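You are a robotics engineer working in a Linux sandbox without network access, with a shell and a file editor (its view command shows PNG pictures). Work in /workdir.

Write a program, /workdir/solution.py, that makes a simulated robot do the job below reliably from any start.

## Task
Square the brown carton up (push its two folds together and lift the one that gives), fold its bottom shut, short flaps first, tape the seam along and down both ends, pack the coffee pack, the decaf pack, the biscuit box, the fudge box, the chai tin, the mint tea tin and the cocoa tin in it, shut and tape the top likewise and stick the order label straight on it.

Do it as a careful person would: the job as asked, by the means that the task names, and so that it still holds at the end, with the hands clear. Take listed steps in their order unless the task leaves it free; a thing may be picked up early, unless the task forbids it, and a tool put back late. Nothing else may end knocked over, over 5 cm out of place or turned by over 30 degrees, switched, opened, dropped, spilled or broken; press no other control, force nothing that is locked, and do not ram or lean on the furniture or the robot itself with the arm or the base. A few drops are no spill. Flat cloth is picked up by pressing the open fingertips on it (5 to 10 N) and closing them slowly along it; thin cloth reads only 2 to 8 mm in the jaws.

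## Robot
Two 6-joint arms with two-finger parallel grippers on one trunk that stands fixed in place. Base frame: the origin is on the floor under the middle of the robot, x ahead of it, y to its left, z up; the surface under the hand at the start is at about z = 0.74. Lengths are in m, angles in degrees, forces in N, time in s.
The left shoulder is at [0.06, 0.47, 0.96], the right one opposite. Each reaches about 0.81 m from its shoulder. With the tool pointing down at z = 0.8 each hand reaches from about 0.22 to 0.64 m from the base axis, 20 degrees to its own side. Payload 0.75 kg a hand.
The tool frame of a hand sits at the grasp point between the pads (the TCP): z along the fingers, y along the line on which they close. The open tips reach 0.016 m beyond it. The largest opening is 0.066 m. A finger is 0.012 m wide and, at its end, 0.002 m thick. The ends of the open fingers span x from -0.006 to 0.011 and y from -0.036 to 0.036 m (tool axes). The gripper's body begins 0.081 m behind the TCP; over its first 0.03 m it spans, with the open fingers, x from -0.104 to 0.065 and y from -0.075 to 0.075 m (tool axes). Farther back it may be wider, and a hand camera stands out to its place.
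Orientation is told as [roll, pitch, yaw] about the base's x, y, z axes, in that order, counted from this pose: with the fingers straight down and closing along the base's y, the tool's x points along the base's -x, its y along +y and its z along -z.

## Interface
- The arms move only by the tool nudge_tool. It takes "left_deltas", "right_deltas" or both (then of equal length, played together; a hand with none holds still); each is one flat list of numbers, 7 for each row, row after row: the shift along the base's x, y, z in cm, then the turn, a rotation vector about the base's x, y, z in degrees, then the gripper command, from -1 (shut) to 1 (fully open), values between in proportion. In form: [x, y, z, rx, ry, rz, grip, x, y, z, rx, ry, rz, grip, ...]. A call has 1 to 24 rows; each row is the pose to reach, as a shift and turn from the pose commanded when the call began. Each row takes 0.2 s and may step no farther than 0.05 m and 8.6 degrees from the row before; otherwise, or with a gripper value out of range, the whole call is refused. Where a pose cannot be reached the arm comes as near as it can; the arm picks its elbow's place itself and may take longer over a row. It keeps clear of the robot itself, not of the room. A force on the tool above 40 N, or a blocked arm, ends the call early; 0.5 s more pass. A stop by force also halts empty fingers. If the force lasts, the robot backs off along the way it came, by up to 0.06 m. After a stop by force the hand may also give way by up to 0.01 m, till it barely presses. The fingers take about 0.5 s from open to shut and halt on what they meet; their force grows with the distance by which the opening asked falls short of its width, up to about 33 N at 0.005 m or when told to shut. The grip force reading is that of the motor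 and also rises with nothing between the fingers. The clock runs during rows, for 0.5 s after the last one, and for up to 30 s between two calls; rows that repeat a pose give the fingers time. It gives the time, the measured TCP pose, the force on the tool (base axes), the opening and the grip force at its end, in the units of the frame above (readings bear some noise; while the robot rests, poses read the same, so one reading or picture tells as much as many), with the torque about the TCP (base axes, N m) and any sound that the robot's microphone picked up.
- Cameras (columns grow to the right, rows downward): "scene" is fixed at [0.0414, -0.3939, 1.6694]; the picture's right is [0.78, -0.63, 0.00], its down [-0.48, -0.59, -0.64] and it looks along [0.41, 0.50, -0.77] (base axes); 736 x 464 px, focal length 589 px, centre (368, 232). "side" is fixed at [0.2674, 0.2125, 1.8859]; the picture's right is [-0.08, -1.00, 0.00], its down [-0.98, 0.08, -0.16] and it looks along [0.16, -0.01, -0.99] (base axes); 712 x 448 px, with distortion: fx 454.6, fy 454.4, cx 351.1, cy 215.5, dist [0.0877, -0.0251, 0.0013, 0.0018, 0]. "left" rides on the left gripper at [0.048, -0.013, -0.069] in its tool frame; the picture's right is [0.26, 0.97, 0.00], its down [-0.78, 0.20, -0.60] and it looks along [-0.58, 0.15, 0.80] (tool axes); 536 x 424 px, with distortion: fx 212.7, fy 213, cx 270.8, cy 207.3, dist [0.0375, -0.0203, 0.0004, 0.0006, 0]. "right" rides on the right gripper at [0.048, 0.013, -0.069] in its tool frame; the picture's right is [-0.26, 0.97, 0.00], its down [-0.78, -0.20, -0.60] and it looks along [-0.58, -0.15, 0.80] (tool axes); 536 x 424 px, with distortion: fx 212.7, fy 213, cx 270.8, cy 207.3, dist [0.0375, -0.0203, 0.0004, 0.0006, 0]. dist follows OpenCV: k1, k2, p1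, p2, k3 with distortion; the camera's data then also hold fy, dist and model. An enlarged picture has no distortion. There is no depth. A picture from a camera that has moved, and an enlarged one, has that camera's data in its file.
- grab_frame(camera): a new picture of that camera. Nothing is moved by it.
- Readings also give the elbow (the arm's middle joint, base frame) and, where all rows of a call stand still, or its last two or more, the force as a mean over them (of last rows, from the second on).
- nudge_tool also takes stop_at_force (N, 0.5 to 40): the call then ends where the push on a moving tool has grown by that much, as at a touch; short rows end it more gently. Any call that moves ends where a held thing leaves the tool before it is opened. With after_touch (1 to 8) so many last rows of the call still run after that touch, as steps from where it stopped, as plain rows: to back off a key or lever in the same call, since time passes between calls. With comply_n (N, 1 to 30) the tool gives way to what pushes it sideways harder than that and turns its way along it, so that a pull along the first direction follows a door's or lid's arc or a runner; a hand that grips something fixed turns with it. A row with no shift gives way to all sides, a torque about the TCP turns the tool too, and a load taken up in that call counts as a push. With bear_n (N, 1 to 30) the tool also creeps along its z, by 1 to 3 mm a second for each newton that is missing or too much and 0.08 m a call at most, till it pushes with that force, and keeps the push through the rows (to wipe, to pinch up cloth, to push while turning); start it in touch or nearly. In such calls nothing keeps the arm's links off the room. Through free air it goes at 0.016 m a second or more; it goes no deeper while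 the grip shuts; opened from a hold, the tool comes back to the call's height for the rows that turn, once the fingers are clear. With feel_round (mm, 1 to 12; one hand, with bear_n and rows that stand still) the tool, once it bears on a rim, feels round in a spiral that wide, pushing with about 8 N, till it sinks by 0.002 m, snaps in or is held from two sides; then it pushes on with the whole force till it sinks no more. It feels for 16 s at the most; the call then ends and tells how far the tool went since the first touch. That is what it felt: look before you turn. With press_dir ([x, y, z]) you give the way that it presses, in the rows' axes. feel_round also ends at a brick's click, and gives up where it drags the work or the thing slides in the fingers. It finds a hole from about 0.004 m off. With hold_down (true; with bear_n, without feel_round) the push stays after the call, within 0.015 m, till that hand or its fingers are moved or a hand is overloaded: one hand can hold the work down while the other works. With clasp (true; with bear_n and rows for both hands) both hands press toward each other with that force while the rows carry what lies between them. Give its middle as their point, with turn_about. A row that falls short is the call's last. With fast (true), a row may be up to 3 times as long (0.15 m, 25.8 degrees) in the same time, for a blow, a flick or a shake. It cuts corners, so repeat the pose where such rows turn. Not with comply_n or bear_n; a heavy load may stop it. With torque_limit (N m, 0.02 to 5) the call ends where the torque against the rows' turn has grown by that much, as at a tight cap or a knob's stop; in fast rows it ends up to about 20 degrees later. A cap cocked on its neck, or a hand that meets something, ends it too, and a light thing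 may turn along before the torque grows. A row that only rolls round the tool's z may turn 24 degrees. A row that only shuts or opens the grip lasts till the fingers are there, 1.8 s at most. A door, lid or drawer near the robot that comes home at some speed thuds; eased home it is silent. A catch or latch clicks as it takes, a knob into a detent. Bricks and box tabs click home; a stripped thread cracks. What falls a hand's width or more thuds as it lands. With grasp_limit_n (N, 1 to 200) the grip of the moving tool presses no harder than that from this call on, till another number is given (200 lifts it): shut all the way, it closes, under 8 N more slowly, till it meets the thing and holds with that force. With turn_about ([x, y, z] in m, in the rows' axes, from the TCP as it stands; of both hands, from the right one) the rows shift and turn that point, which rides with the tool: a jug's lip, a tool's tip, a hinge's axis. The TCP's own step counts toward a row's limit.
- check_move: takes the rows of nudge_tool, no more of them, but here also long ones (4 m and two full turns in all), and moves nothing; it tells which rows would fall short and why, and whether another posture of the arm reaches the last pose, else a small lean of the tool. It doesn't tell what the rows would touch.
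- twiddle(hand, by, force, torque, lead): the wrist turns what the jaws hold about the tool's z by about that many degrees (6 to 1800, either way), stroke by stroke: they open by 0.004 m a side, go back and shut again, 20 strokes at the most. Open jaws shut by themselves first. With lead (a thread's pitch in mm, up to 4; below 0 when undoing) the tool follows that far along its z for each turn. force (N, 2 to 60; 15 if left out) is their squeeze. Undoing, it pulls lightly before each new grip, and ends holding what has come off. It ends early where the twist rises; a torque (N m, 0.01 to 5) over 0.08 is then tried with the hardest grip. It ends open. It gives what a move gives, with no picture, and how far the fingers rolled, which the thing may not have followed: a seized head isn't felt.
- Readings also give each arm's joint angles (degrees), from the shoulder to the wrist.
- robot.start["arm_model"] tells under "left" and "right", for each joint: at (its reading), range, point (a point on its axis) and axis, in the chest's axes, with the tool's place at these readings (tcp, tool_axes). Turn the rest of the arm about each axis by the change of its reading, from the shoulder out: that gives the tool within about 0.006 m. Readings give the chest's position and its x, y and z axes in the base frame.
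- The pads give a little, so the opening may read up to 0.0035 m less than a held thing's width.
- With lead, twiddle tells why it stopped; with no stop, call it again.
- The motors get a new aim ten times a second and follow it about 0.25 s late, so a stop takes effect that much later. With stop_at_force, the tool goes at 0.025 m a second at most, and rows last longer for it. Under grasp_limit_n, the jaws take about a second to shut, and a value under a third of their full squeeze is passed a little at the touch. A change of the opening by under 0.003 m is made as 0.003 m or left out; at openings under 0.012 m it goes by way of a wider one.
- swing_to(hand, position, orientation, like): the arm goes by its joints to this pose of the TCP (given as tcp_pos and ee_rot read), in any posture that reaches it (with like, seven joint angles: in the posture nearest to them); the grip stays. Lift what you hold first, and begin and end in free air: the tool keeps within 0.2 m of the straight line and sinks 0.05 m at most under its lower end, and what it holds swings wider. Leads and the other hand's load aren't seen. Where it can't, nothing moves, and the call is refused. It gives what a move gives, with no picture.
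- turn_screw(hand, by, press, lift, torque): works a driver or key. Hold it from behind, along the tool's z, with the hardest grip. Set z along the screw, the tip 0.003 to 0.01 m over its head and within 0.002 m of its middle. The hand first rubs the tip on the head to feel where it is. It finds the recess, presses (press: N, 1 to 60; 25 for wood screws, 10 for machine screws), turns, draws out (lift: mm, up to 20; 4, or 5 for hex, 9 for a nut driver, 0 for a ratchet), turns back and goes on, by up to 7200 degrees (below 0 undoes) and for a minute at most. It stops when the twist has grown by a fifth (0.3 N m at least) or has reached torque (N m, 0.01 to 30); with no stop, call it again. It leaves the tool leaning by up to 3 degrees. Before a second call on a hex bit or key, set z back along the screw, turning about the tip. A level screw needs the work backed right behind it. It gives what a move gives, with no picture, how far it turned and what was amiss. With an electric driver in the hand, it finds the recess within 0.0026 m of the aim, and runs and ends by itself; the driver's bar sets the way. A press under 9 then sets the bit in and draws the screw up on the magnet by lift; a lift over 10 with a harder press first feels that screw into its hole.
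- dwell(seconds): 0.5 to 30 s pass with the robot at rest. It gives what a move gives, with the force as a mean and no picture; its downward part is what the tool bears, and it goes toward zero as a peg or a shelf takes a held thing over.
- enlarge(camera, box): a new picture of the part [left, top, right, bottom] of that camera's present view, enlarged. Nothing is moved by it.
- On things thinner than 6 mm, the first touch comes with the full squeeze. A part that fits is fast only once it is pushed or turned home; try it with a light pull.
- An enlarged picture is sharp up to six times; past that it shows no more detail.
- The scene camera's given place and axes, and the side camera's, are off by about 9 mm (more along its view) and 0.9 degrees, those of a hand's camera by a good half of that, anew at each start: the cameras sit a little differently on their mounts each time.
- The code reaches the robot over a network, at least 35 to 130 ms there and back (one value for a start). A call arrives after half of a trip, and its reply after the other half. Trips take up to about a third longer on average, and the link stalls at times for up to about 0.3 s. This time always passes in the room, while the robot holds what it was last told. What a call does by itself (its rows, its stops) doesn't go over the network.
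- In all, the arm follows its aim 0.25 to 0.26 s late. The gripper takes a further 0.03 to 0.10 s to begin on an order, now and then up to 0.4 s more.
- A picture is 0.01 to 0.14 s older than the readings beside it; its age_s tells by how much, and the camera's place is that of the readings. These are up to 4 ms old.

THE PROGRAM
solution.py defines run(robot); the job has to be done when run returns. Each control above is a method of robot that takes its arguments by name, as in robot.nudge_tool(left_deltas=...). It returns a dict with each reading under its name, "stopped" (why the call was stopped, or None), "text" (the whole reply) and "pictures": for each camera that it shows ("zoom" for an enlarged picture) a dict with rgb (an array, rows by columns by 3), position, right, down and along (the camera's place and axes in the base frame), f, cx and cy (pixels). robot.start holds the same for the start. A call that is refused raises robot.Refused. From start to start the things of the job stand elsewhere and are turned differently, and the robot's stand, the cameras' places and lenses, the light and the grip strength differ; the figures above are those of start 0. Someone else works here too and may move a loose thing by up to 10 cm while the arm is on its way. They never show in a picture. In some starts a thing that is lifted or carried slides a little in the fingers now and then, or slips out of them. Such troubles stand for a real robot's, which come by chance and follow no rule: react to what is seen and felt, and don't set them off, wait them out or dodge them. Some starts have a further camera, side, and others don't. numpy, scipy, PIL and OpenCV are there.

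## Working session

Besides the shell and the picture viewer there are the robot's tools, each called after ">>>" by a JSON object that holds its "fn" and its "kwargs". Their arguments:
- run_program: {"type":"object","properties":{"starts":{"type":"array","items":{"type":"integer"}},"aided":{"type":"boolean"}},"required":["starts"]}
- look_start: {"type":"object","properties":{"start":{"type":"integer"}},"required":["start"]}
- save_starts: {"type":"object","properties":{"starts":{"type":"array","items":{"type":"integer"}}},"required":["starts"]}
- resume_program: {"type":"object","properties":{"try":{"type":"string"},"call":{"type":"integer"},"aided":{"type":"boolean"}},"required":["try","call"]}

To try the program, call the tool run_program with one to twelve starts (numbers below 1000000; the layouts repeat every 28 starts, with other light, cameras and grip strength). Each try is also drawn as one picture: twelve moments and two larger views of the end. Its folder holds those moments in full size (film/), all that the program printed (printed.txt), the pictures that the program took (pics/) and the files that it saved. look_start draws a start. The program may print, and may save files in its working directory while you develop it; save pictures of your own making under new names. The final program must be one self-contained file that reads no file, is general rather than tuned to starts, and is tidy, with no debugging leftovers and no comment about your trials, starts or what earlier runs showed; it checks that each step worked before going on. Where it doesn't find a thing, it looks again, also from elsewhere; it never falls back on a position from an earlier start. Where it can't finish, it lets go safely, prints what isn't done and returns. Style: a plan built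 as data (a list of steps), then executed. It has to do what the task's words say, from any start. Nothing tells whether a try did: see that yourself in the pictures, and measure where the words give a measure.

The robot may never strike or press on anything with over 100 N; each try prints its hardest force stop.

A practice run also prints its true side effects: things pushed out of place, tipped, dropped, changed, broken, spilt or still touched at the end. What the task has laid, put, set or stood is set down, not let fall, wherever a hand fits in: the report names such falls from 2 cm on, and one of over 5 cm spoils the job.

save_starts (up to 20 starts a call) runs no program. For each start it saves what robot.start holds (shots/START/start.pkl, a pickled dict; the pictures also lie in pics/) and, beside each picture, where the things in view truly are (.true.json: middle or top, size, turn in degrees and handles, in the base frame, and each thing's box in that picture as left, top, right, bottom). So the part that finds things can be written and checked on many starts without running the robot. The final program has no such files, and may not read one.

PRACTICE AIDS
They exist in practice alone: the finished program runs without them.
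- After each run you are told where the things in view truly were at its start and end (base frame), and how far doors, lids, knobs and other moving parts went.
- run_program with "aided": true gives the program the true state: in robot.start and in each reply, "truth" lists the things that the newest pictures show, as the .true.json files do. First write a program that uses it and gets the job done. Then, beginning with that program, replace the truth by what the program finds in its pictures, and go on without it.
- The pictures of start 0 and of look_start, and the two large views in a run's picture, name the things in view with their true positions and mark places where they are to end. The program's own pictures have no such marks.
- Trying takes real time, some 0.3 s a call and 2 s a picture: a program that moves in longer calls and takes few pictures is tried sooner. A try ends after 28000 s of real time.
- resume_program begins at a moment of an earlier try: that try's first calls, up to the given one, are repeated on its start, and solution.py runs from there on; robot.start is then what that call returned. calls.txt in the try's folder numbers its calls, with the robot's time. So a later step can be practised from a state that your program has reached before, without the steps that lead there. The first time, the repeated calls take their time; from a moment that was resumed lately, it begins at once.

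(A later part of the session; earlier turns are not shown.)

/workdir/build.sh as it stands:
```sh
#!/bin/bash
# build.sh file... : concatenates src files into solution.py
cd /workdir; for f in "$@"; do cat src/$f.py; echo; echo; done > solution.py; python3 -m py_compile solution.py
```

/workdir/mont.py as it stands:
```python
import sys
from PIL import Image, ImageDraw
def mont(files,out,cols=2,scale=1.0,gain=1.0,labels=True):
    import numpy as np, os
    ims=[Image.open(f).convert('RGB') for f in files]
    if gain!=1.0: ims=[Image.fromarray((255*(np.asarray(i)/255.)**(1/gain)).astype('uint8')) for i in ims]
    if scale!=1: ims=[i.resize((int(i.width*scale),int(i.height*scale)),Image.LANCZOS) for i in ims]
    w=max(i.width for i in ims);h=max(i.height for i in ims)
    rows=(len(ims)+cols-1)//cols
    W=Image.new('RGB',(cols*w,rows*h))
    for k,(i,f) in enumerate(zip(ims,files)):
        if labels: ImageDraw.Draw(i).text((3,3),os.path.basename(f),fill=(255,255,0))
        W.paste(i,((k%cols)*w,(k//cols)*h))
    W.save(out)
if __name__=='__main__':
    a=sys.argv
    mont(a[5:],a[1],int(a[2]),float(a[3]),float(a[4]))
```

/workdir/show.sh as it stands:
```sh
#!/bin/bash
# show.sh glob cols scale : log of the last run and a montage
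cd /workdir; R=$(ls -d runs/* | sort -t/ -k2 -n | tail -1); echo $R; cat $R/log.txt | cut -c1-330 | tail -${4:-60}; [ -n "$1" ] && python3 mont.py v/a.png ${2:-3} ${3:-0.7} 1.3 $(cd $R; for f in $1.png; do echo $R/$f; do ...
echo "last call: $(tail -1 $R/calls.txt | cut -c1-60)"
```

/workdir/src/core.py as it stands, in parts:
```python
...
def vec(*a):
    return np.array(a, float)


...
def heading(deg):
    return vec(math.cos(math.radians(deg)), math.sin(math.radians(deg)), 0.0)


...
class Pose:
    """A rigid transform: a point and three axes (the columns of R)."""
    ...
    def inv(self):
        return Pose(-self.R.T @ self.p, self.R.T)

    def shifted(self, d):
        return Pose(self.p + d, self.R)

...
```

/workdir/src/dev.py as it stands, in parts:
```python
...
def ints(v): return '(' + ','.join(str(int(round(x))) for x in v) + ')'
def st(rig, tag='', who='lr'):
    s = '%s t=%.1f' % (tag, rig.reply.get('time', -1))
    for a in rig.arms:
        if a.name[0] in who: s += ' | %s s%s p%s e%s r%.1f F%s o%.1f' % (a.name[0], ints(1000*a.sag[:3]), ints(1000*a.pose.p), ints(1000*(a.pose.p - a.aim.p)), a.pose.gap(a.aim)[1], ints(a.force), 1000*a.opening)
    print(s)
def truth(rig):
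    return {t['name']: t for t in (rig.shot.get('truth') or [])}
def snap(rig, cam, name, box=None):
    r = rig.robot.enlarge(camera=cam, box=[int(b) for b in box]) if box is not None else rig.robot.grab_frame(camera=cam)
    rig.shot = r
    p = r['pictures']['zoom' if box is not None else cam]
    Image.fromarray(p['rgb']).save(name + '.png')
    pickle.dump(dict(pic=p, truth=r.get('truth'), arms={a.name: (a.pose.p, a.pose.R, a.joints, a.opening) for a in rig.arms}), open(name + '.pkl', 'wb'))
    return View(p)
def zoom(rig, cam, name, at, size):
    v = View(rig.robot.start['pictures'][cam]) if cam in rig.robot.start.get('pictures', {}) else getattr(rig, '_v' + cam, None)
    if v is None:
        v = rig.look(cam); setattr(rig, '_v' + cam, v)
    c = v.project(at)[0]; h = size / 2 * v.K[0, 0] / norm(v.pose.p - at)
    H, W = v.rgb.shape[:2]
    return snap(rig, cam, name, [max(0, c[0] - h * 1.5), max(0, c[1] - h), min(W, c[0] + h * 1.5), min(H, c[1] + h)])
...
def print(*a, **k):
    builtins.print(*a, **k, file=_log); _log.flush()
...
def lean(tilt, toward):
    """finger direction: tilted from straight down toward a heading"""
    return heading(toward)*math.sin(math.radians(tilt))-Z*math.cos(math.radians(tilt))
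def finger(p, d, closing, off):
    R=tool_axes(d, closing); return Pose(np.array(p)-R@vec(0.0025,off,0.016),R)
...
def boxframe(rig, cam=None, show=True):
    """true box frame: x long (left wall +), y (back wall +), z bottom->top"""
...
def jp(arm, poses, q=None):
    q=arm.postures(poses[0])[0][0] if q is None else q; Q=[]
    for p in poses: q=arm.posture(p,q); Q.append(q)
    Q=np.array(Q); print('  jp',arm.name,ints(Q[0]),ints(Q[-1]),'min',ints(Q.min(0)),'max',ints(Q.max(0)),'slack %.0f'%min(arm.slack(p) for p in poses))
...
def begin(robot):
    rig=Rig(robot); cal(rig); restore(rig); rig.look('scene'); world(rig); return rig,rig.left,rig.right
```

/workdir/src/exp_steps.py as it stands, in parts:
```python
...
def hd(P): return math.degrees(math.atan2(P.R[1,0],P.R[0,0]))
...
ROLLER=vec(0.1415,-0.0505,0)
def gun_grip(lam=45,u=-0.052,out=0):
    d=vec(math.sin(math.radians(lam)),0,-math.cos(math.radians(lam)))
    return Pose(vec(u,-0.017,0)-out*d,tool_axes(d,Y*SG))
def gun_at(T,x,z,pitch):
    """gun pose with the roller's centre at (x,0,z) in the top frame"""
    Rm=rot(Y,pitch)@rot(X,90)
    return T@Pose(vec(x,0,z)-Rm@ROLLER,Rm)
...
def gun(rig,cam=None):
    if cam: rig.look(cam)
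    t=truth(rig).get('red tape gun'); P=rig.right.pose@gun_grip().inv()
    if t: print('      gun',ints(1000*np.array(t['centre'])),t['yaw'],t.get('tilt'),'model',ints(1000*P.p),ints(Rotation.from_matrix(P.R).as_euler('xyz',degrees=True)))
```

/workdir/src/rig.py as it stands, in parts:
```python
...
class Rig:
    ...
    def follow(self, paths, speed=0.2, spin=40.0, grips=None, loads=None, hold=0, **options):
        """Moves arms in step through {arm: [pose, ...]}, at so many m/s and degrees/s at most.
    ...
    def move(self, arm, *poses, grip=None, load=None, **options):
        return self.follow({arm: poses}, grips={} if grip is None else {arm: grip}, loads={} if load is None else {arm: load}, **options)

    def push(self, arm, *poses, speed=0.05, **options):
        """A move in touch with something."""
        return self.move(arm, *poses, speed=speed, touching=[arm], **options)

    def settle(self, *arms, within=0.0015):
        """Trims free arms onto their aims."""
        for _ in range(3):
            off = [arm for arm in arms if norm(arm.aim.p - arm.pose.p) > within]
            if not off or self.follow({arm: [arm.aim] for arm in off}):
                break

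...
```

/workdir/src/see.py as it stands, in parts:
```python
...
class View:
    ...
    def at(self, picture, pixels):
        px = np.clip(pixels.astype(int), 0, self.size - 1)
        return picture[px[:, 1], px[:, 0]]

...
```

```bash
cd /workdir; ./show.sh 'a?' 2 0.9; cat src/exp_straddle.py
```

```text
runs/075_start4
    B(419,-66,876) hd164.5 up(0,0,-100) phi89.1 res0.5 backB=90 frontB=90 leftB=94 rightB=92
at gun t=167.6 | r s(1,-2,-4) p(366,-552,769) e(1,0,0) r0.3 F(-2,0,5) o53.0
gripped t=169.3 | r s(1,-2,-4) p(366,-551,768) e(1,0,-1) r0.5 F(-2,1,0) o21.7
      gun (414,-525,769) 10.0 0 model (415,-526,768) (0,0,10)
lifted t=170.9 | r s(1,-2,-4) p(365,-549,849) e(-1,3,0) r0.4 F(-1,-2,-9) o21.7
      gun (412,-522,851) 11.0 1 model (413,-523,849) (0,0,10)
{'name': 'red tape gun', 'centre': [0.412, -0.522, 0.851], 'size': [0.307, 0.125, 0.058], 'yaw': 11.0, 'tilt': 1, 'foot_top_z': [0.821, 0.881], 'handles': [[0.323, -0.556, 0.851]]}
over t=184.2 | r s(-3,-3,5) p(539,-96,1162) e(5,1,-11) r2.8 F(-11,-8,-12) o21.7
behind t=188.6 | r s(-4,-3,11) p(535,-97,1081) e(1,0,3) r0.4 F(10,7,-2) o21.7
      gun (569,-108,1036) -16.0 90 model (569,-107,1039) (90,68,-15)
last call: 118 189.5 s grab_frame
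def straddle(F, phi, forward=15):
    c,s=math.cos(math.radians(phi)),math.sin(math.radians(phi))
    le=np.interp(phi,[10,90],[15,40]); g=0.066
    at=vec(0,-0.12-0.17*c,0.0045+0.17*s)
    Rm=rot(X,le)@tool_axes(rot(Y,-forward)@-Z,Y)
    return F@Pose(at-Rm@vec(0.0025,-g/2,0.016),Rm)
def across(F,phi):
    c,s=math.cos(math.radians(phi)),math.sin(math.radians(phi))
    return F.R@unit(vec(0,0.24+0.17*c,-0.17*s))*np.interp(phi,[2,20,45,90,135],[16,14,10,6,5])
def experiment(robot):
    rig = Rig(robot); L, R = rig.arms; cal(rig); rig.shot=robot.start; world(rig)
    F=frame(rig); rig.box=(F@Pose(vec(0,-0.085,0.007)),(0.275,0.41,0.014)); Yf=F.R[:,1]
    A=lambda y,z: F@finger(vec(0,0.12+y,z),lean(28,-90),Y,0)
    C=lambda phi: straddle(F,phi).shifted(0.002*Z)
    print(np.round(A(0,0).R[:,0],2),np.round(C(0).R[:,0],2)); jp(L,[A(0,0)]); jp(R,[C(p) for p in range(2,136,10)])
    rig.travel(L,A(0.008,0.05),A(0.008,0.005),grip=-1); rig.travel(R,C(2).shifted(0.05*Z-0.01*Yf),C(2).shifted(-0.01*Yf)); rig.settle(L,R); st(rig,'pre')
    def fence(p):
        z=np.interp(p,[62,100],[0,0.065])
        return F0@finger(vec(0,0.124-z/math.tan(math.radians(p)),0.002+z),lean(np.interp(p,[62,100],[28,58]),-90),Y,0)
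    F0=F
    rig.follow({L:[fence(2)],R:[C(2).shifted(0.003*Yf)]},loads={L:-4*Z},speed=0.03,touching=rig.arms); st(rig,'touch')
    F=F.shifted(0.003*Yf)
    def go(phis,left=True,**o):
        pr=lambda p: -np.interp(p,[80,100],[0,10])*Z
        paths={R:[C(p) for p in phis]}; loads={R:[across(F,p)+pr(p) for p in phis]}
        if left: paths[L]=[fence(p) for p in phis]; loads[L]=[-0.85*(across(F,p)@Yf)*Yf-np.interp(p,[55,62],[4,0])*Z for p in phis]
        rig.follow(paths,loads=loads,touching=rig.arms,speed=0.07,**o); st(rig,str(phis[-1])); ang(rig,'scene')
    go([2]); go([10,20]); go([30,40,50]); go([55,62,70,80]); go([90,100]); zoom(rig,'scene','a0',F@vec(0,-0.05,0.08),0.45)
    rig.follow({L:[L.aim.shifted(0.02*Yf),L.aim.shifted(0.14*Yf+0.06*Z)]},touching=[L]); ang(rig,'scene')
    go([110,120,130,135],False); zoom(rig,'scene','a1',F@vec(0,-0.05,0.08),0.45)
    robot.dwell(seconds=6)
    rig.push(R,*[C(p) for p in (125,115,105,95,85)],load=[-7*Z,-6*Z,-4*Z,-2*Z,0*Z],speed=0.08); ang(rig,'scene')
    rig.move(R,back(R.aim,0.06)); ang(rig,'scene'); zoom(rig,'scene','a2',F@vec(0,-0.05,0.08),0.45)
```

View /workdir/v/a.png

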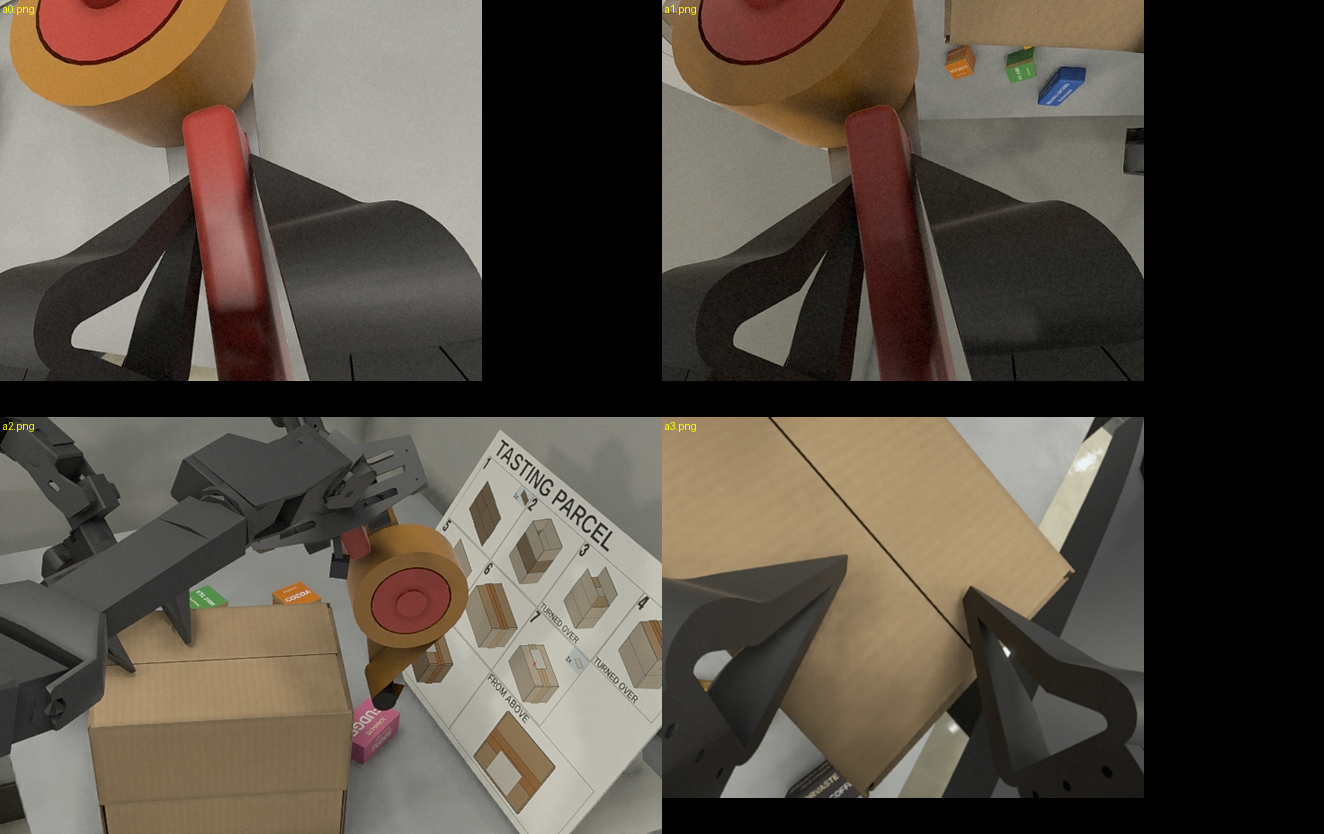

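```bash
cd /workdir; cat > src/exp.py <<'EOF'
START=4
def experiment(robot):
    rig,L,R=begin(robot); T=Pose(*KEEP['T']); g=gun_grip(); at=lambda x,z,p: gun_at(T,x,z,p)@g
    Tx=T.R[:,0]
    print([k for k in truth(rig)])
    for p in (68,75,80,85,90): jp(R,[at(0.1355,-0.05,p)])
    def info(tag,name=None):
        st(rig,tag); P=T.inv()@(R.pose@g.inv()@ROLLER); print('     roller',ints(1000*P)); boxframe(rig,'scene')
        for k,t in truth(rig).items():
            if 'tape' in k and 'gun' not in k: print(t)
        if name: zoom(rig,'scene',name,T@vec(0.08,0,0.0),0.25)
    rig.push(R,at(0.145,-0.045,76)); info('near')
    rig.push(R,at(0.1355,-0.045,76),load=-4*Tx,speed=0.02,hold=2); info('touch','a0')
    rig.push(R,at(0.1355,-0.002,70),load=-4*Tx,speed=0.04); info('up','a1')
    arc=[(0.1235+0.012*math.cos(a),0.012*math.sin(a)-0.0,p,-4*(Tx*math.cos(a)+Z*math.sin(a))) for a,p in ((0.5,66),(1.0,62),(1.57,58))]
    rig.push(R,*[at(*a[:3]) for a in arc],load=[a[3] for a in arc],speed=0.04); info('corner','a2')
    rig.push(R,at(0.07,0.012,45),load=-5*Z-2*Tx,speed=0.04); info('top','a3')
    snap(rig,'left','a4'); zoom(rig,'side','a5',T@vec(0.08,0,0.0),0.25)
EOF
./build.sh core see calib rig dev exp_steps exp
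```

```text
(no output)
```

>>> {"fn": "resume_program", "kwargs": {"try": "075_start4", "call": 118, "aided": true}}

```text
start 4: the program ran to its end; ended at 203 s after 19 calls; force stops 0; side effects: tp carton back bottom is still touched; tp carton front bottom is still touched; tp gun is still touched; picture: runs/076_start4/film.png
truly, at the start (base frame, m): brown carton middle [0.4, -0.085, 0.742], turned -90.0 degrees; coffee pack middle [0.304, 0.172, 0.757], turned -114.0 degrees; brown carton inside top [0.355, -0.085, 0.828], turned -90.0 degrees; decaf pack middle [0.42, 0.333, 0.757], turned 74.0 degrees; biscuit box middle [0.461, 0.151, 0.755], turned 24.0 degrees; fudge box middle [0.603, -0.041, 0.754], turned -148.0 degrees; chai tin middle [0.575, 0.096, 0.758], turned 164.0 degrees; mint tea tin middle [0.5, 0.245, 0.758], turned 106.0 degrees; cocoa tin middle [0.618, 0.211, 0.758], turned 14.0 degrees; order label middle [0.645, -0.47, 0.815], turned -90.0 degrees; brown carton left bottom flap middle [0.31, -0.05, 0.749], turned to 0.0 degrees (shut 90.0, open 0.0); brown carton front bottom flap middle [0.306, -0.085, 0.742], turned to 0.0 degrees (shut 90.0, open 0.0); brown carton left wall middle [0.4, -0.05, 0.749], turned to 2.0 degrees (shut 90.0, open 0.0); brown carton back bottom flap middle [0.306, -0.255, 0.752], turned to 0.0 degrees (shut 90.0, open 0.0); brown carton back wall middle [0.4, -0.255, 0.752], turned to 178.0 degrees (shut 90.0, open 0.0); brown carton left top flap middle [0.49, -0.05, 0.749], turned to 0.0 degrees (shut 90.0, open 0.0)
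truly, at the end (base frame, m): brown carton middle [0.394, -0.148, 0.876], turned -16.0 degrees; coffee pack middle [0.304, 0.172, 0.757], turned -114.0 degrees; brown carton inside top [0.418, -0.065, 0.921], turned -16.0 degrees; decaf pack middle [0.42, 0.333, 0.757], turned 74.0 degrees; biscuit box middle [0.461, 0.151, 0.755], turned 24.0 degrees; fudge box middle [0.603, -0.041, 0.754], turned -148.0 degrees; chai tin middle [0.575, 0.096, 0.758], turned 164.0 degrees; mint tea tin middle [0.5, 0.245, 0.758], turned 106.0 degrees; cocoa tin middle [0.618, 0.211, 0.758], turned 14.0 degrees; order label middle [0.645, -0.47, 0.815], turned -90.0 degrees; brown carton left bottom flap middle [0.343, -0.044, 0.92], turned to 93.7 degrees (shut 90.0, open 0.0); brown carton back bottom flap middle [0.432, -0.023, 0.927], turned to 90.4 degrees (shut 90.0, open 0.0); red tape gun middle [0.417, -0.066, 1.075], turned -15.0 degrees; brown carton front bottom flap middle [0.406, -0.107, 0.927], turned to 90.4 degrees (shut 90.0, open 0.0); brown carton left wall middle [0.302, -0.032, 0.876], turned to 89.1 degrees (shut 90.0, open 0.0); brown carton back wall middle [0.443, 0.018, 0.876], turned to 90.9 degrees (shut 90.0, open 0.0)
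truly, parts that move: brown carton left bottom flap turns from 90 (shut) to 0 (open) degrees: 0 at the start, 0 to 93.7 on the way, 93.7 at the end; brown carton front bottom flap turns from 90 (shut) to 0 (open) degrees: 0 at the start, 0 to 90.4 on the way, 90.4 at the end; brown carton left wall turns from 90 (shut) to 0 (open) degrees: 2 at the start, 2 to 89.1 on the way, 89.1 at the end; brown carton back bottom flap turns from 90 (shut) to 0 (open) degrees: 0 at the start, 0 to 90.4 on the way, 90.4 at the end; brown carton back wall turns from 90 (shut) to 0 (open) degrees: 178 at the start, 90.9 to 178 on the way, 90.9 at the end; brown carton left top flap turns from 90 (shut) to 0 (open) degrees: 0 at the start, 0 to 0 on the way, 0 at the end; brown carton right bottom flap turns from 90 (shut) to 0 (open) degrees: 92.5 at the start, 92.5 to 92.5 on the way, 92.5 at the end
```

```bash
cd /workdir; ./show.sh 'a?' 3 0.8
```

```text
runs/076_start4
['brown carton', 'coffee pack', 'brown carton inside', 'decaf pack', 'biscuit box', 'fudge box', 'chai tin', 'mint tea tin', 'cocoa tin', 'order label', 'brown carton left bottom flap', 'brown carton back bottom flap', 'red tape gun', 'brown carton front bottom flap', 'brown carton left wall', 'brown carton back wall']
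  jp right (34,17,78,25,40,-62) (34,17,78,25,40,-62) min (34,17,78,25,40,-62) max (34,17,78,25,40,-62) slack 31
  jp right (31,23,68,30,51,-62) (31,23,68,30,51,-62) min (31,23,68,30,51,-62) max (31,23,68,30,51,-62) slack 22
  jp right (28,27,60,32,58,-60) (28,27,60,32,58,-60) min (28,27,60,32,58,-60) max (28,27,60,32,58,-60) slack 15
  jp right (26,33,50,35,66,-57) (26,33,50,35,66,-57) min (26,33,50,35,66,-57) max (26,33,50,35,66,-57) slack 9
  jp right (24,41,36,37,74,-53) (24,41,36,37,74,-53) min (24,41,36,37,74,-53) max (24,41,36,37,74,-53) slack 2
near t=190.7 | l s(2,-3,5) p(361,-37,940) e(-2,3,0) r0.8 F(2,-1,11) o65.5 | r s(-4,-3,11) p(545,-104,1086) e(0,-3,4) r0.7 F(-10,-5,-7) o21.7
     roller (148,-3,-40)
    B(419,-65,876) hd164.4 up(0,0,-100) phi89.1 res0.7 backB=90 frontB=90 leftB=94
touch t=192.5 | l s(2,-3,5) p(361,-37,940) e(-2,3,0) r0.8 F(2,-2,12) o65.5 | r s(-4,-3,11) p(534,-96,1077) e(-2,2,-4) r1.3 F(17,6,-1) o21.7
     roller (135,0,-49)
    B(419,-65,876) hd164.4 up(0,0,-100) phi89.1 res0.6 backB=90 frontB=90 leftB=94
up t=195.0 | l s(2,-3,5) p(361,-37,940) e(-2,3,0) r0.8 F(2,-1,11) o65.5 | r s(-4,-3,11) p(515,-89,1113) e(-2,4,-9) r1.9 F(7,2,-5) o21.7
     roller (134,0,-10)
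    B(419,-65,876) hd164.3 up(0,0,-100) phi89.1 res0.5 backB=90 frontB=90 leftB=94
corner t=197.9 | l s(2,-3,5) p(361,-37,940) e(-2,3,0) r0.8 F(2,-2,12) o65.5 | r s(-4,-3,11) p(468,-81,1118) e(1,-2,-6) r1.2 F(9,7,-1) o21.7
     roller (126,-5,6)
    B(419,-65,876) hd164.4 up(0,0,-100) phi89.1 res0.7 backB=90 frontB=90 leftB=94
top t=201.4 | l s(2,-3,5) p(361,-37,940) e(-2,3,0) r0.8 F(1,-2,10) o65.5 | r s(-4,-3,11) p(370,-53,1102) e(-8,1,-1) r0.5 F(5,6,-2) o21.7
     roller (63,0,11)
    B(419,-65,876) hd164.4 up(0,0,-100) phi89.1 res0.7 backB=90 frontB=90 leftB=94
last call: 137 202.5 s enlarge
```

View /workdir/v/a.png

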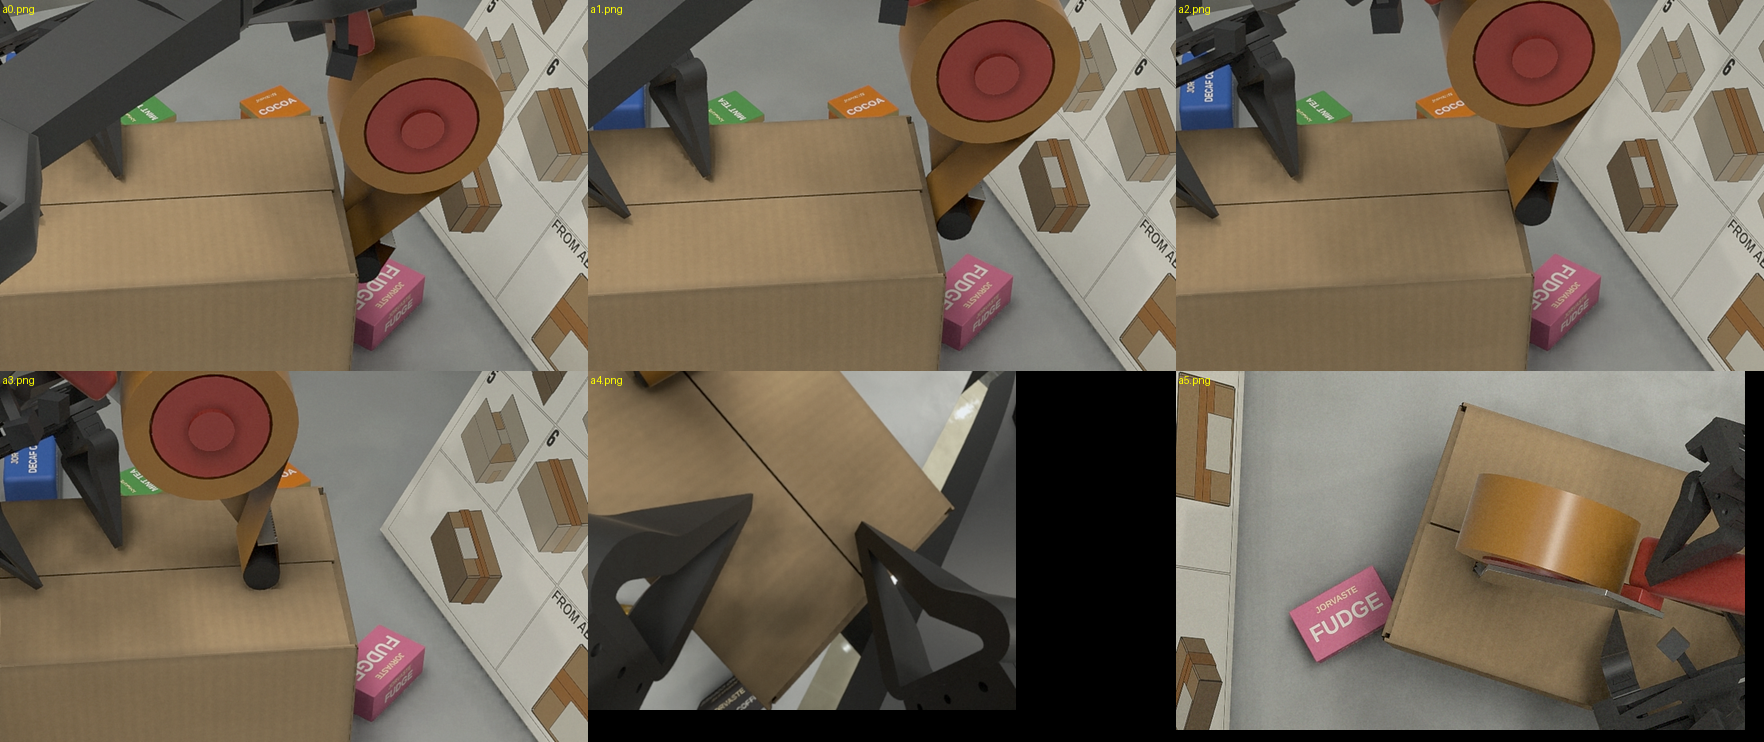

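```bash
cd /workdir; cat > src/exp.py <<'EOF'
START=4
def experiment(robot):
    rig,L,R=begin(robot); T=Pose(*KEEP['T']); g=gun_grip(); at=lambda x,z,p: gun_at(T,x,z,p)@g
    Tx=T.R[:,0]
    def info(tag,name=None,size=0.12):
        st(rig,tag); P=R.pose@g.inv()@ROLLER; print('     roller',ints(1000*(T.inv()@P))); boxframe(rig,'scene'); gun(rig)
        for k,t in truth(rig).items():
            if 'tape' in k and 'gun' not in k: print(t)
        if name: zoom(rig,'scene',name,P+0.01*Z,size)
    info('now','a0')
    rig.move(R,at(0.07,0.03,45),at(0.11,0.03,45)); rig.settle(R)
    rig.push(R,at(0.11,0.012,45),load=-14*Z,speed=0.03,hold=5); info('press','a1')
    rig.push(R,at(0.06,0.012,45),load=-14*Z-3*Tx,speed=0.03); info('pull','a2',0.16)
    rig.move(R,at(0.06,0.05,45)); info('lift','a3',0.2)
EOF
./build.sh core see calib rig dev exp_steps exp
```

```text
(no output)
```

>>> {"fn": "resume_program", "kwargs": {"try": "076_start4", "call": 137, "aided": true}}

```text
start 4: the program ran to its end; ended at 215 s after 17 calls; force stops 0; side effects: tp carton back bottom is still touched; tp carton front bottom is still touched; tp gun is still touched; picture: runs/077_start4/film.png
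truly, at the start (base frame, m): brown carton middle [0.4, -0.085, 0.742], turned -90.0 degrees; coffee pack middle [0.304, 0.172, 0.757], turned -114.0 degrees; brown carton inside top [0.355, -0.085, 0.828], turned -90.0 degrees; decaf pack middle [0.42, 0.333, 0.757], turned 74.0 degrees; biscuit box middle [0.461, 0.151, 0.755], turned 24.0 degrees; fudge box middle [0.603, -0.041, 0.754], turned -148.0 degrees; chai tin middle [0.575, 0.096, 0.758], turned 164.0 degrees; mint tea tin middle [0.5, 0.245, 0.758], turned 106.0 degrees; cocoa tin middle [0.618, 0.211, 0.758], turned 14.0 degrees; order label middle [0.645, -0.47, 0.815], turned -90.0 degrees; brown carton left bottom flap middle [0.31, -0.05, 0.749], turned to 0.0 degrees (shut 90.0, open 0.0); brown carton front bottom flap middle [0.306, -0.085, 0.742], turned to 0.0 degrees (shut 90.0, open 0.0); brown carton left wall middle [0.4, -0.05, 0.749], turned to 2.0 degrees (shut 90.0, open 0.0); brown carton back bottom flap middle [0.306, -0.255, 0.752], turned to 0.0 degrees (shut 90.0, open 0.0); brown carton back wall middle [0.4, -0.255, 0.752], turned to 178.0 degrees (shut 90.0, open 0.0); brown carton left top flap middle [0.49, -0.05, 0.749], turned to 0.0 degrees (shut 90.0, open 0.0)
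truly, at the end (base frame, m): brown carton middle [0.395, -0.148, 0.876], turned -16.0 degrees; coffee pack middle [0.304, 0.172, 0.757], turned -114.0 degrees; brown carton inside top [0.418, -0.065, 0.921], turned -16.0 degrees; decaf pack middle [0.42, 0.333, 0.757], turned 74.0 degrees; biscuit box middle [0.461, 0.151, 0.755], turned 24.0 degrees; fudge box middle [0.603, -0.041, 0.754], turned -148.0 degrees; chai tin middle [0.575, 0.096, 0.758], turned 164.0 degrees; mint tea tin middle [0.5, 0.245, 0.758], turned 106.0 degrees; cocoa tin middle [0.618, 0.211, 0.758], turned 14.0 degrees; order label middle [0.645, -0.47, 0.815], turned -90.0 degrees; brown carton left bottom flap middle [0.343, -0.044, 0.92], turned to 93.7 degrees (shut 90.0, open 0.0); brown carton back bottom flap middle [0.432, -0.023, 0.927], turned to 90.5 degrees (shut 90.0, open 0.0); red tape gun middle [0.417, -0.059, 1.11], turned -14.0 degrees; brown carton front bottom flap middle [0.406, -0.107, 0.927], turned to 90.4 degrees (shut 90.0, open 0.0); brown carton left wall middle [0.302, -0.032, 0.876], turned to 89.1 degrees (shut 90.0, open 0.0); brown carton back wall middle [0.443, 0.018, 0.876], turned to 90.9 degrees (shut 90.0, open 0.0)
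truly, parts that move: brown carton left bottom flap turns from 90 (shut) to 0 (open) degrees: 0 at the start, 0 to 93.7 on the way, 93.7 at the end; brown carton front bottom flap turns from 90 (shut) to 0 (open) degrees: 0 at the start, 0 to 90.4 on the way, 90.4 at the end; brown carton left wall turns from 90 (shut) to 0 (open) degrees: 2 at the start, 2 to 89.1 on the way, 89.1 at the end; brown carton back bottom flap turns from 90 (shut) to 0 (open) degrees: 0 at the start, 0 to 90.5 on the way, 90.5 at the end; brown carton back wall turns from 90 (shut) to 0 (open) degrees: 178 at the start, 90.9 to 178 on the way, 90.9 at the end; brown carton left top flap turns from 90 (shut) to 0 (open) degrees: 0 at the start, 0 to 0 on the way, 0 at the end
```

```bash
cd /workdir; ./show.sh 'a?' 2 0.9
```

```text
runs/077_start4
now t=202.5 | l s(2,-3,5) p(361,-37,940) e(-2,3,0) r0.8 F(3,-2,12) o65.5 | r s(-4,-3,11) p(370,-53,1102) e(-8,1,-1) r0.5 F(5,7,-1) o21.7
     roller (63,0,11)
    B(419,-65,876) hd164.4 up(0,0,-100) phi89.1 res0.7 backB=90 frontB=90 leftB=94
      gun (417,-66,1075) -15.0 90 model (417,-66,1077) (90,45,-15)
  >> t=209.9 heard: rip
press t=209.9 | l s(2,-3,5) p(361,-36,940) e(-2,4,0) r0.8 F(2,-2,12) o65.5 | r s(-2,1,5) p(413,-63,1094) e(-4,2,-9) r3.1 F(-1,2,9) o21.8
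     roller (110,-3,6)
    B(419,-65,876) hd164.5 up(0,0,-100) phi89.1 res0.7 backB=90 frontB=90 leftB=94
      gun (461,-76,1071) -16.0 88 model (460,-76,1071) (87,44,-16)
  >> t=212.9 heard: rip
pull t=212.9 | l s(2,-3,5) p(361,-37,940) e(-2,3,0) r0.7 F(0,-1,12) o65.5 | r s(-2,1,5) p(360,-48,1094) e(-8,3,-9) r3.1 F(5,6,5) o22.1
     roller (54,-3,5)
    B(419,-65,876) hd164.5 up(0,0,-100) phi89.1 res0.7 backB=90 frontB=90 leftB=94
      gun (409,-60,1070) -15.0 89 model (408,-61,1070) (86,44,-16)
lift t=215.1 | l s(2,-3,5) p(361,-37,940) e(-2,3,0) r0.7 F(0,0,11) o65.5 | r s(-3,-3,9) p(368,-47,1136) e(0,5,-5) r0.6 F(1,2,-6) o21.7
     roller (59,3,45)
    B(419,-65,876) hd164.4 up(0,0,-100) phi89.1 res0.6 backB=90 frontB=90 leftB=94
      gun (416,-59,1110) -15.0 91 model (415,-60,1111) (89,45,-16)
last call: 154 215.4 s enlarge
```

View /workdir/v/a.png

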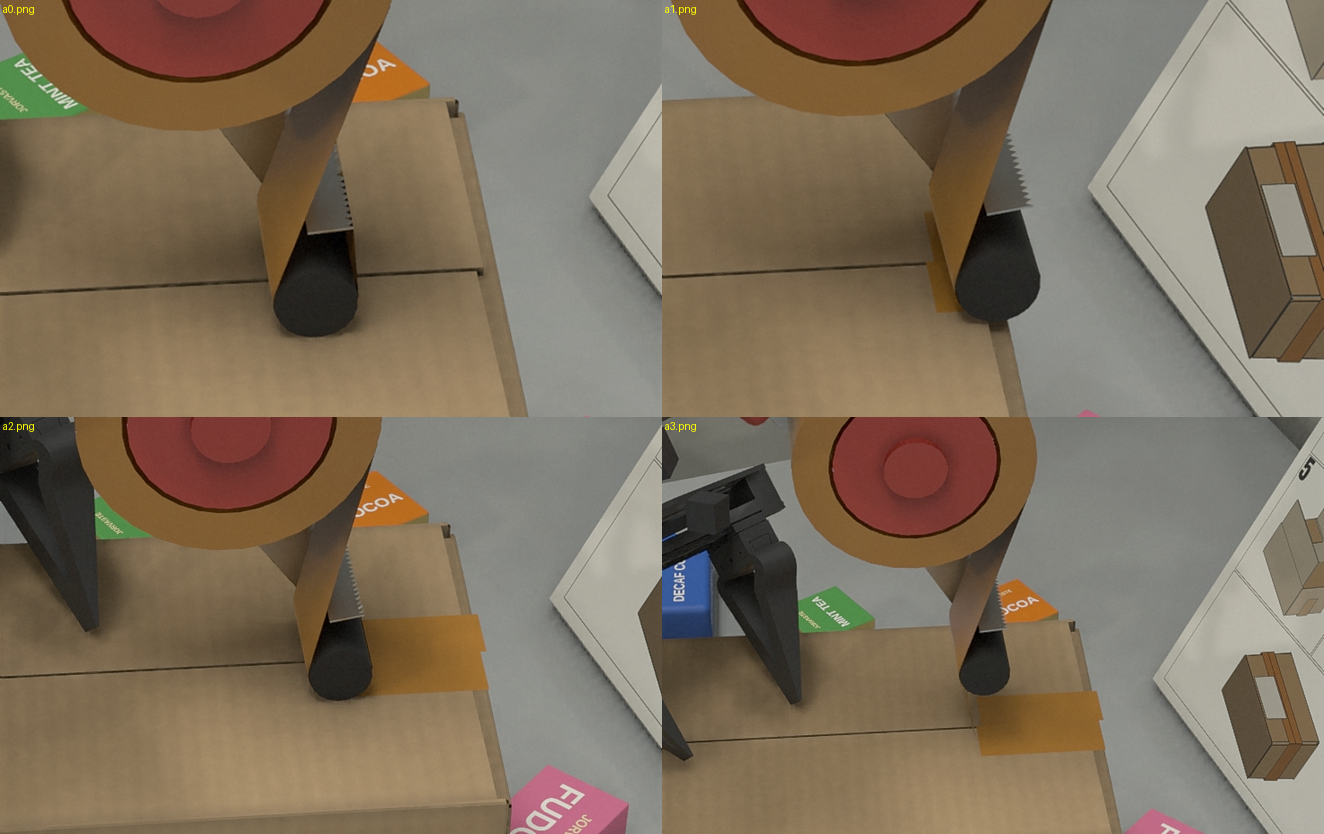

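```bash
cd /workdir; cat > src/exp.py <<'EOF'
START=4
def experiment(robot):
    rig,L,R=begin(robot); T=Pose(*KEEP['T']); g=gun_grip(); at=lambda x,z,p: gun_at(T,x,z,p)@g
    Tx=T.R[:,0]
    def info(tag,name=None,size=0.12):
        st(rig,tag,'r'); P=R.pose@g.inv()@ROLLER; print('     roller',ints(1000*(T.inv()@P)))
        if name: zoom(rig,'scene',name,P+0.01*Z+0.02*Tx,size)
    rig.move(R,at(0.07,0.03,45),at(0.115,0.03,45)); rig.settle(R)
    x=0.115
    for i,N in enumerate((4,6,8,10,4,2)):
        rig.push(R,at(x,0.012,45),load=-N*Z,speed=0.03,hold=2); info('press %d'%N)
        x-=0.012 if i<4 else 0.02
        rig.push(R,at(x,0.012,45),load=-N*Z,speed=0.03); info('pull %d'%N,'a%d'%i)
EOF
./build.sh core see calib rig dev exp_steps exp
```

```text
(no output)
```

>>> {"fn": "resume_program", "kwargs": {"try": "076_start4", "call": 137, "aided": true}}

```text
start 4: the program ran to its end; ended at 223 s after 23 calls; force stops 0; side effects: tp carton back bottom is still touched; tp carton front bottom is still touched; tp gun is still touched; picture: runs/078_start4/film.png
truly, at the start (base frame, m): brown carton middle [0.4, -0.085, 0.742], turned -90.0 degrees; coffee pack middle [0.304, 0.172, 0.757], turned -114.0 degrees; brown carton inside top [0.355, -0.085, 0.828], turned -90.0 degrees; decaf pack middle [0.42, 0.333, 0.757], turned 74.0 degrees; biscuit box middle [0.461, 0.151, 0.755], turned 24.0 degrees; fudge box middle [0.603, -0.041, 0.754], turned -148.0 degrees; chai tin middle [0.575, 0.096, 0.758], turned 164.0 degrees; mint tea tin middle [0.5, 0.245, 0.758], turned 106.0 degrees; cocoa tin middle [0.618, 0.211, 0.758], turned 14.0 degrees; order label middle [0.645, -0.47, 0.815], turned -90.0 degrees; brown carton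 left bottom flap middle [0.31, -0.05, 0.749], turned to 0.0 degrees (shut 90.0, open 0.0); brown carton front bottom flap middle [0.306, -0.085, 0.742], turned to 0.0 degrees (shut 90.0, open 0.0); brown carton left wall middle [0.4, -0.05, 0.749], turned to 2.0 degrees (shut 90.0, open 0.0); brown carton back bottom flap middle [0.306, -0.255, 0.752], turned to 0.0 degrees (shut 90.0, open 0.0); brown carton back wall middle [0.4, -0.255, 0.752], turned to 178.0 degrees (shut 90.0, open 0.0); brown carton left top flap middle [0.49, -0.05, 0.749], turned to 0.0 degrees (shut 90.0, open 0.0)
truly, at the end (base frame, m): brown carton middle [0.394, -0.148, 0.876], turned -16.0 degrees; coffee pack middle [0.304, 0.172, 0.757], turned -114.0 degrees; brown carton inside top [0.418, -0.065, 0.921], turned -16.0 degrees; decaf pack middle [0.42, 0.333, 0.757], turned 74.0 degrees; biscuit box middle [0.461, 0.151, 0.755], turned 24.0 degrees; fudge box middle [0.603, -0.041, 0.754], turned -148.0 degrees; chai tin middle [0.575, 0.096, 0.758], turned 164.0 degrees; mint tea tin middle [0.5, 0.245, 0.758], turned 106.0 degrees; cocoa tin middle [0.618, 0.211, 0.758], turned 14.0 degrees; order label middle [0.645, -0.47, 0.815], turned -90.0 degrees; brown carton left bottom flap middle [0.343, -0.044, 0.92], turned to 93.7 degrees (shut 90.0, open 0.0); brown carton back bottom flap middle [0.432, -0.023, 0.927], turned to 90.4 degrees (shut 90.0, open 0.0); red tape gun middle [0.385, -0.053, 1.074], turned -15.0 degrees; brown carton front bottom flap middle [0.406, -0.107, 0.927], turned to 90.4 degrees (shut 90.0, open 0.0); brown carton left wall middle [0.302, -0.032, 0.876], turned to 89.1 degrees (shut 90.0, open 0.0); brown carton back wall middle [0.443, 0.018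, 0.876], turned to 90.9 degrees (shut 90.0, open 0.0)
truly, parts that move: brown carton left bottom flap turns from 90 (shut) to 0 (open) degrees: 0 at the start, 0 to 93.7 on the way, 93.7 at the end; brown carton front bottom flap turns from 90 (shut) to 0 (open) degrees: 0 at the start, 0 to 90.4 on the way, 90.4 at the end; brown carton left wall turns from 90 (shut) to 0 (open) degrees: 2 at the start, 2 to 89.1 on the way, 89.1 at the end; brown carton back bottom flap turns from 90 (shut) to 0 (open) degrees: 0 at the start, 0 to 90.4 on the way, 90.4 at the end; brown carton back wall turns from 90 (shut) to 0 (open) degrees: 178 at the start, 90.9 to 178 on the way, 90.9 at the end; brown carton left top flap turns from 90 (shut) to 0 (open) degrees: 0 at the start, 0 to 0 on the way, 0 at the end
```

```bash
cd /workdir; ./show.sh 'a?' 3 0.7
```

```text
runs/078_start4
press 4 t=207.4 | r s(-2,1,6) p(420,-64,1101) e(-1,2,-2) r1.1 F(-2,-2,0) o21.7
     roller (116,0,11)
  >> t=208.4 heard: rip
pull 4 t=208.4 | r s(-2,1,6) p(410,-59,1100) e(1,4,-3) r1.3 F(5,7,-1) o21.7
     roller (106,2,11)
press 6 t=210.1 | r s(-2,1,6) p(408,-60,1100) e(-1,3,-3) r2.2 F(4,4,0) o21.7
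     roller (104,0,11)
  >> t=211.2 heard: rip
pull 6 t=211.2 | r s(-2,1,6) p(399,-58,1100) e(2,1,-3) r1.9 F(6,6,0) o21.7
     roller (95,-1,11)
press 8 t=212.8 | r s(-2,1,6) p(398,-59,1100) e(0,1,-3) r2.0 F(5,6,2) o21.7
     roller (95,-2,11)
pull 8 t=213.8 | r s(-2,1,6) p(388,-56,1099) e(2,0,-4) r2.4 F(5,6,2) o21.7
     roller (86,-3,11)
press 10 t=215.3 | r s(-2,1,6) p(387,-57,1098) e(1,-1,-5) r2.4 F(4,5,2) o21.7
     roller (85,-4,11)
  >> t=216.4 heard: rip
pull 10 t=216.4 | r s(-2,1,6) p(376,-54,1098) e(2,0,-5) r2.6 F(4,4,2) o21.7
     roller (74,-3,11)
press 4 t=218.2 | r s(-2,1,6) p(375,-54,1098) e(1,-1,-5) r2.0 F(2,1,-3) o21.7
     roller (71,-4,10)
pull 4 t=219.6 | r s(-2,1,6) p(356,-46,1100) e(0,2,-3) r1.1 F(6,8,-2) o21.7
     roller (49,0,10)
press 2 t=221.2 | r s(-2,1,6) p(356,-46,1100) e(0,2,-3) r1.0 F(4,9,-2) o21.7
     roller (48,-1,10)
pull 2 t=222.6 | r s(-2,1,6) p(337,-40,1100) e(1,2,-3) r0.7 F(5,8,-2) o21.7
     roller (29,2,10)
last call: 160 222.8 s enlarge
```

View /workdir/v/a.png

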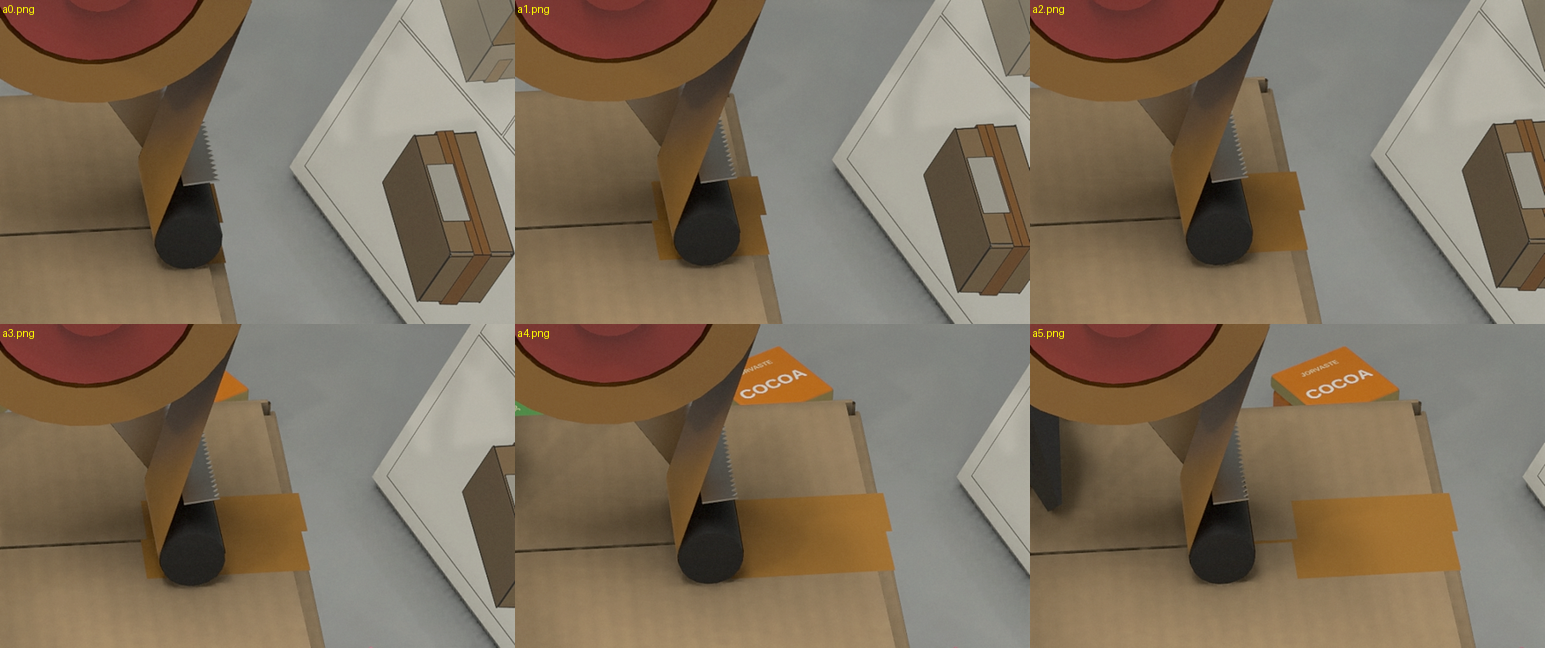

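```bash
cd /workdir; cat > src/exp.py <<'EOF'
START=4
def experiment(robot):
    rig,L,R=begin(robot); T=Pose(*KEEP['T']); g=gun_grip(); at=lambda x,z,p: gun_at(T,x,z,p)@g
    Tx=T.R[:,0]; h=hd(T); N=10
    def info(tag,name=None,size=0.25):
        st(rig,tag); P=R.pose@g.inv()@ROLLER; print('     roller',ints(1000*(T.inv()@P))); boxframe(rig,'scene')
        if name: zoom(rig,'scene',name,P+0.01*Z,size)
    def roll(way,speed=0.05,D=15,**o):
        n=[Tx*math.cos(math.radians(a))+Z*math.sin(math.radians(a)) for *_,a in way]
        poses=[at(x+0.012*math.cos(math.radians(a)),z+0.012*math.sin(math.radians(a)),p) for x,z,p,a in way]
        rig.follow({R:poses,L:[L.aim]},loads={R:[-N*m for m in n],L:[-D*Z+0.7*N*(m@Tx)*Tx for m in n]},touching=rig.arms,speed=speed,spin=25,**o)
    rig.push(R,at(0.142,-0.045,76)); info('near')
    roll([(0.1235,-0.05,76,0)],hold=2); info('touch')
    roll([(0.1235,-0.002,70,0),(0.1235,-0.002,66,30),(0.1235,-0.002,62,60),(0.12,0,58,90)]); info('corner','a0')
    roll([(0.04,0,50,90)]); info('top','a1')
    side=T@Pose(vec(0.0,0.062,0))
    hold=finger(side.p,lean(45,h-90),-heading(h),0); jp(L,[hold])
    rig.move(L,L.aim.shifted(0.02*Z),hold.shifted(0.03*Z+0.02*T.R[:,1]),hold.shifted(0.012*Z),speed=0.1); info('left off','a2',0.4)
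    rig.push(L,hold,load=-15*Z)
    roll([(-0.05,0,42,90),(-0.12,0,35,90)]); info('end','a3',0.4)
    roll([(-0.1235,-0.002,33,120),(-0.1235,-0.002,31,150),(-0.1235,-0.002,30,180),(-0.1235,-0.05,30,180)]); info('down','a4',0.4)
    for p in (40,48,56): roll([(-0.1235,-0.05,p,180)]); info('cut %d'%p)
    zoom(rig,'scene','a5',T@vec(-0.1,0,0),0.3)
EOF
./build.sh core see calib rig dev exp_steps exp
```

```text
(no output)
```

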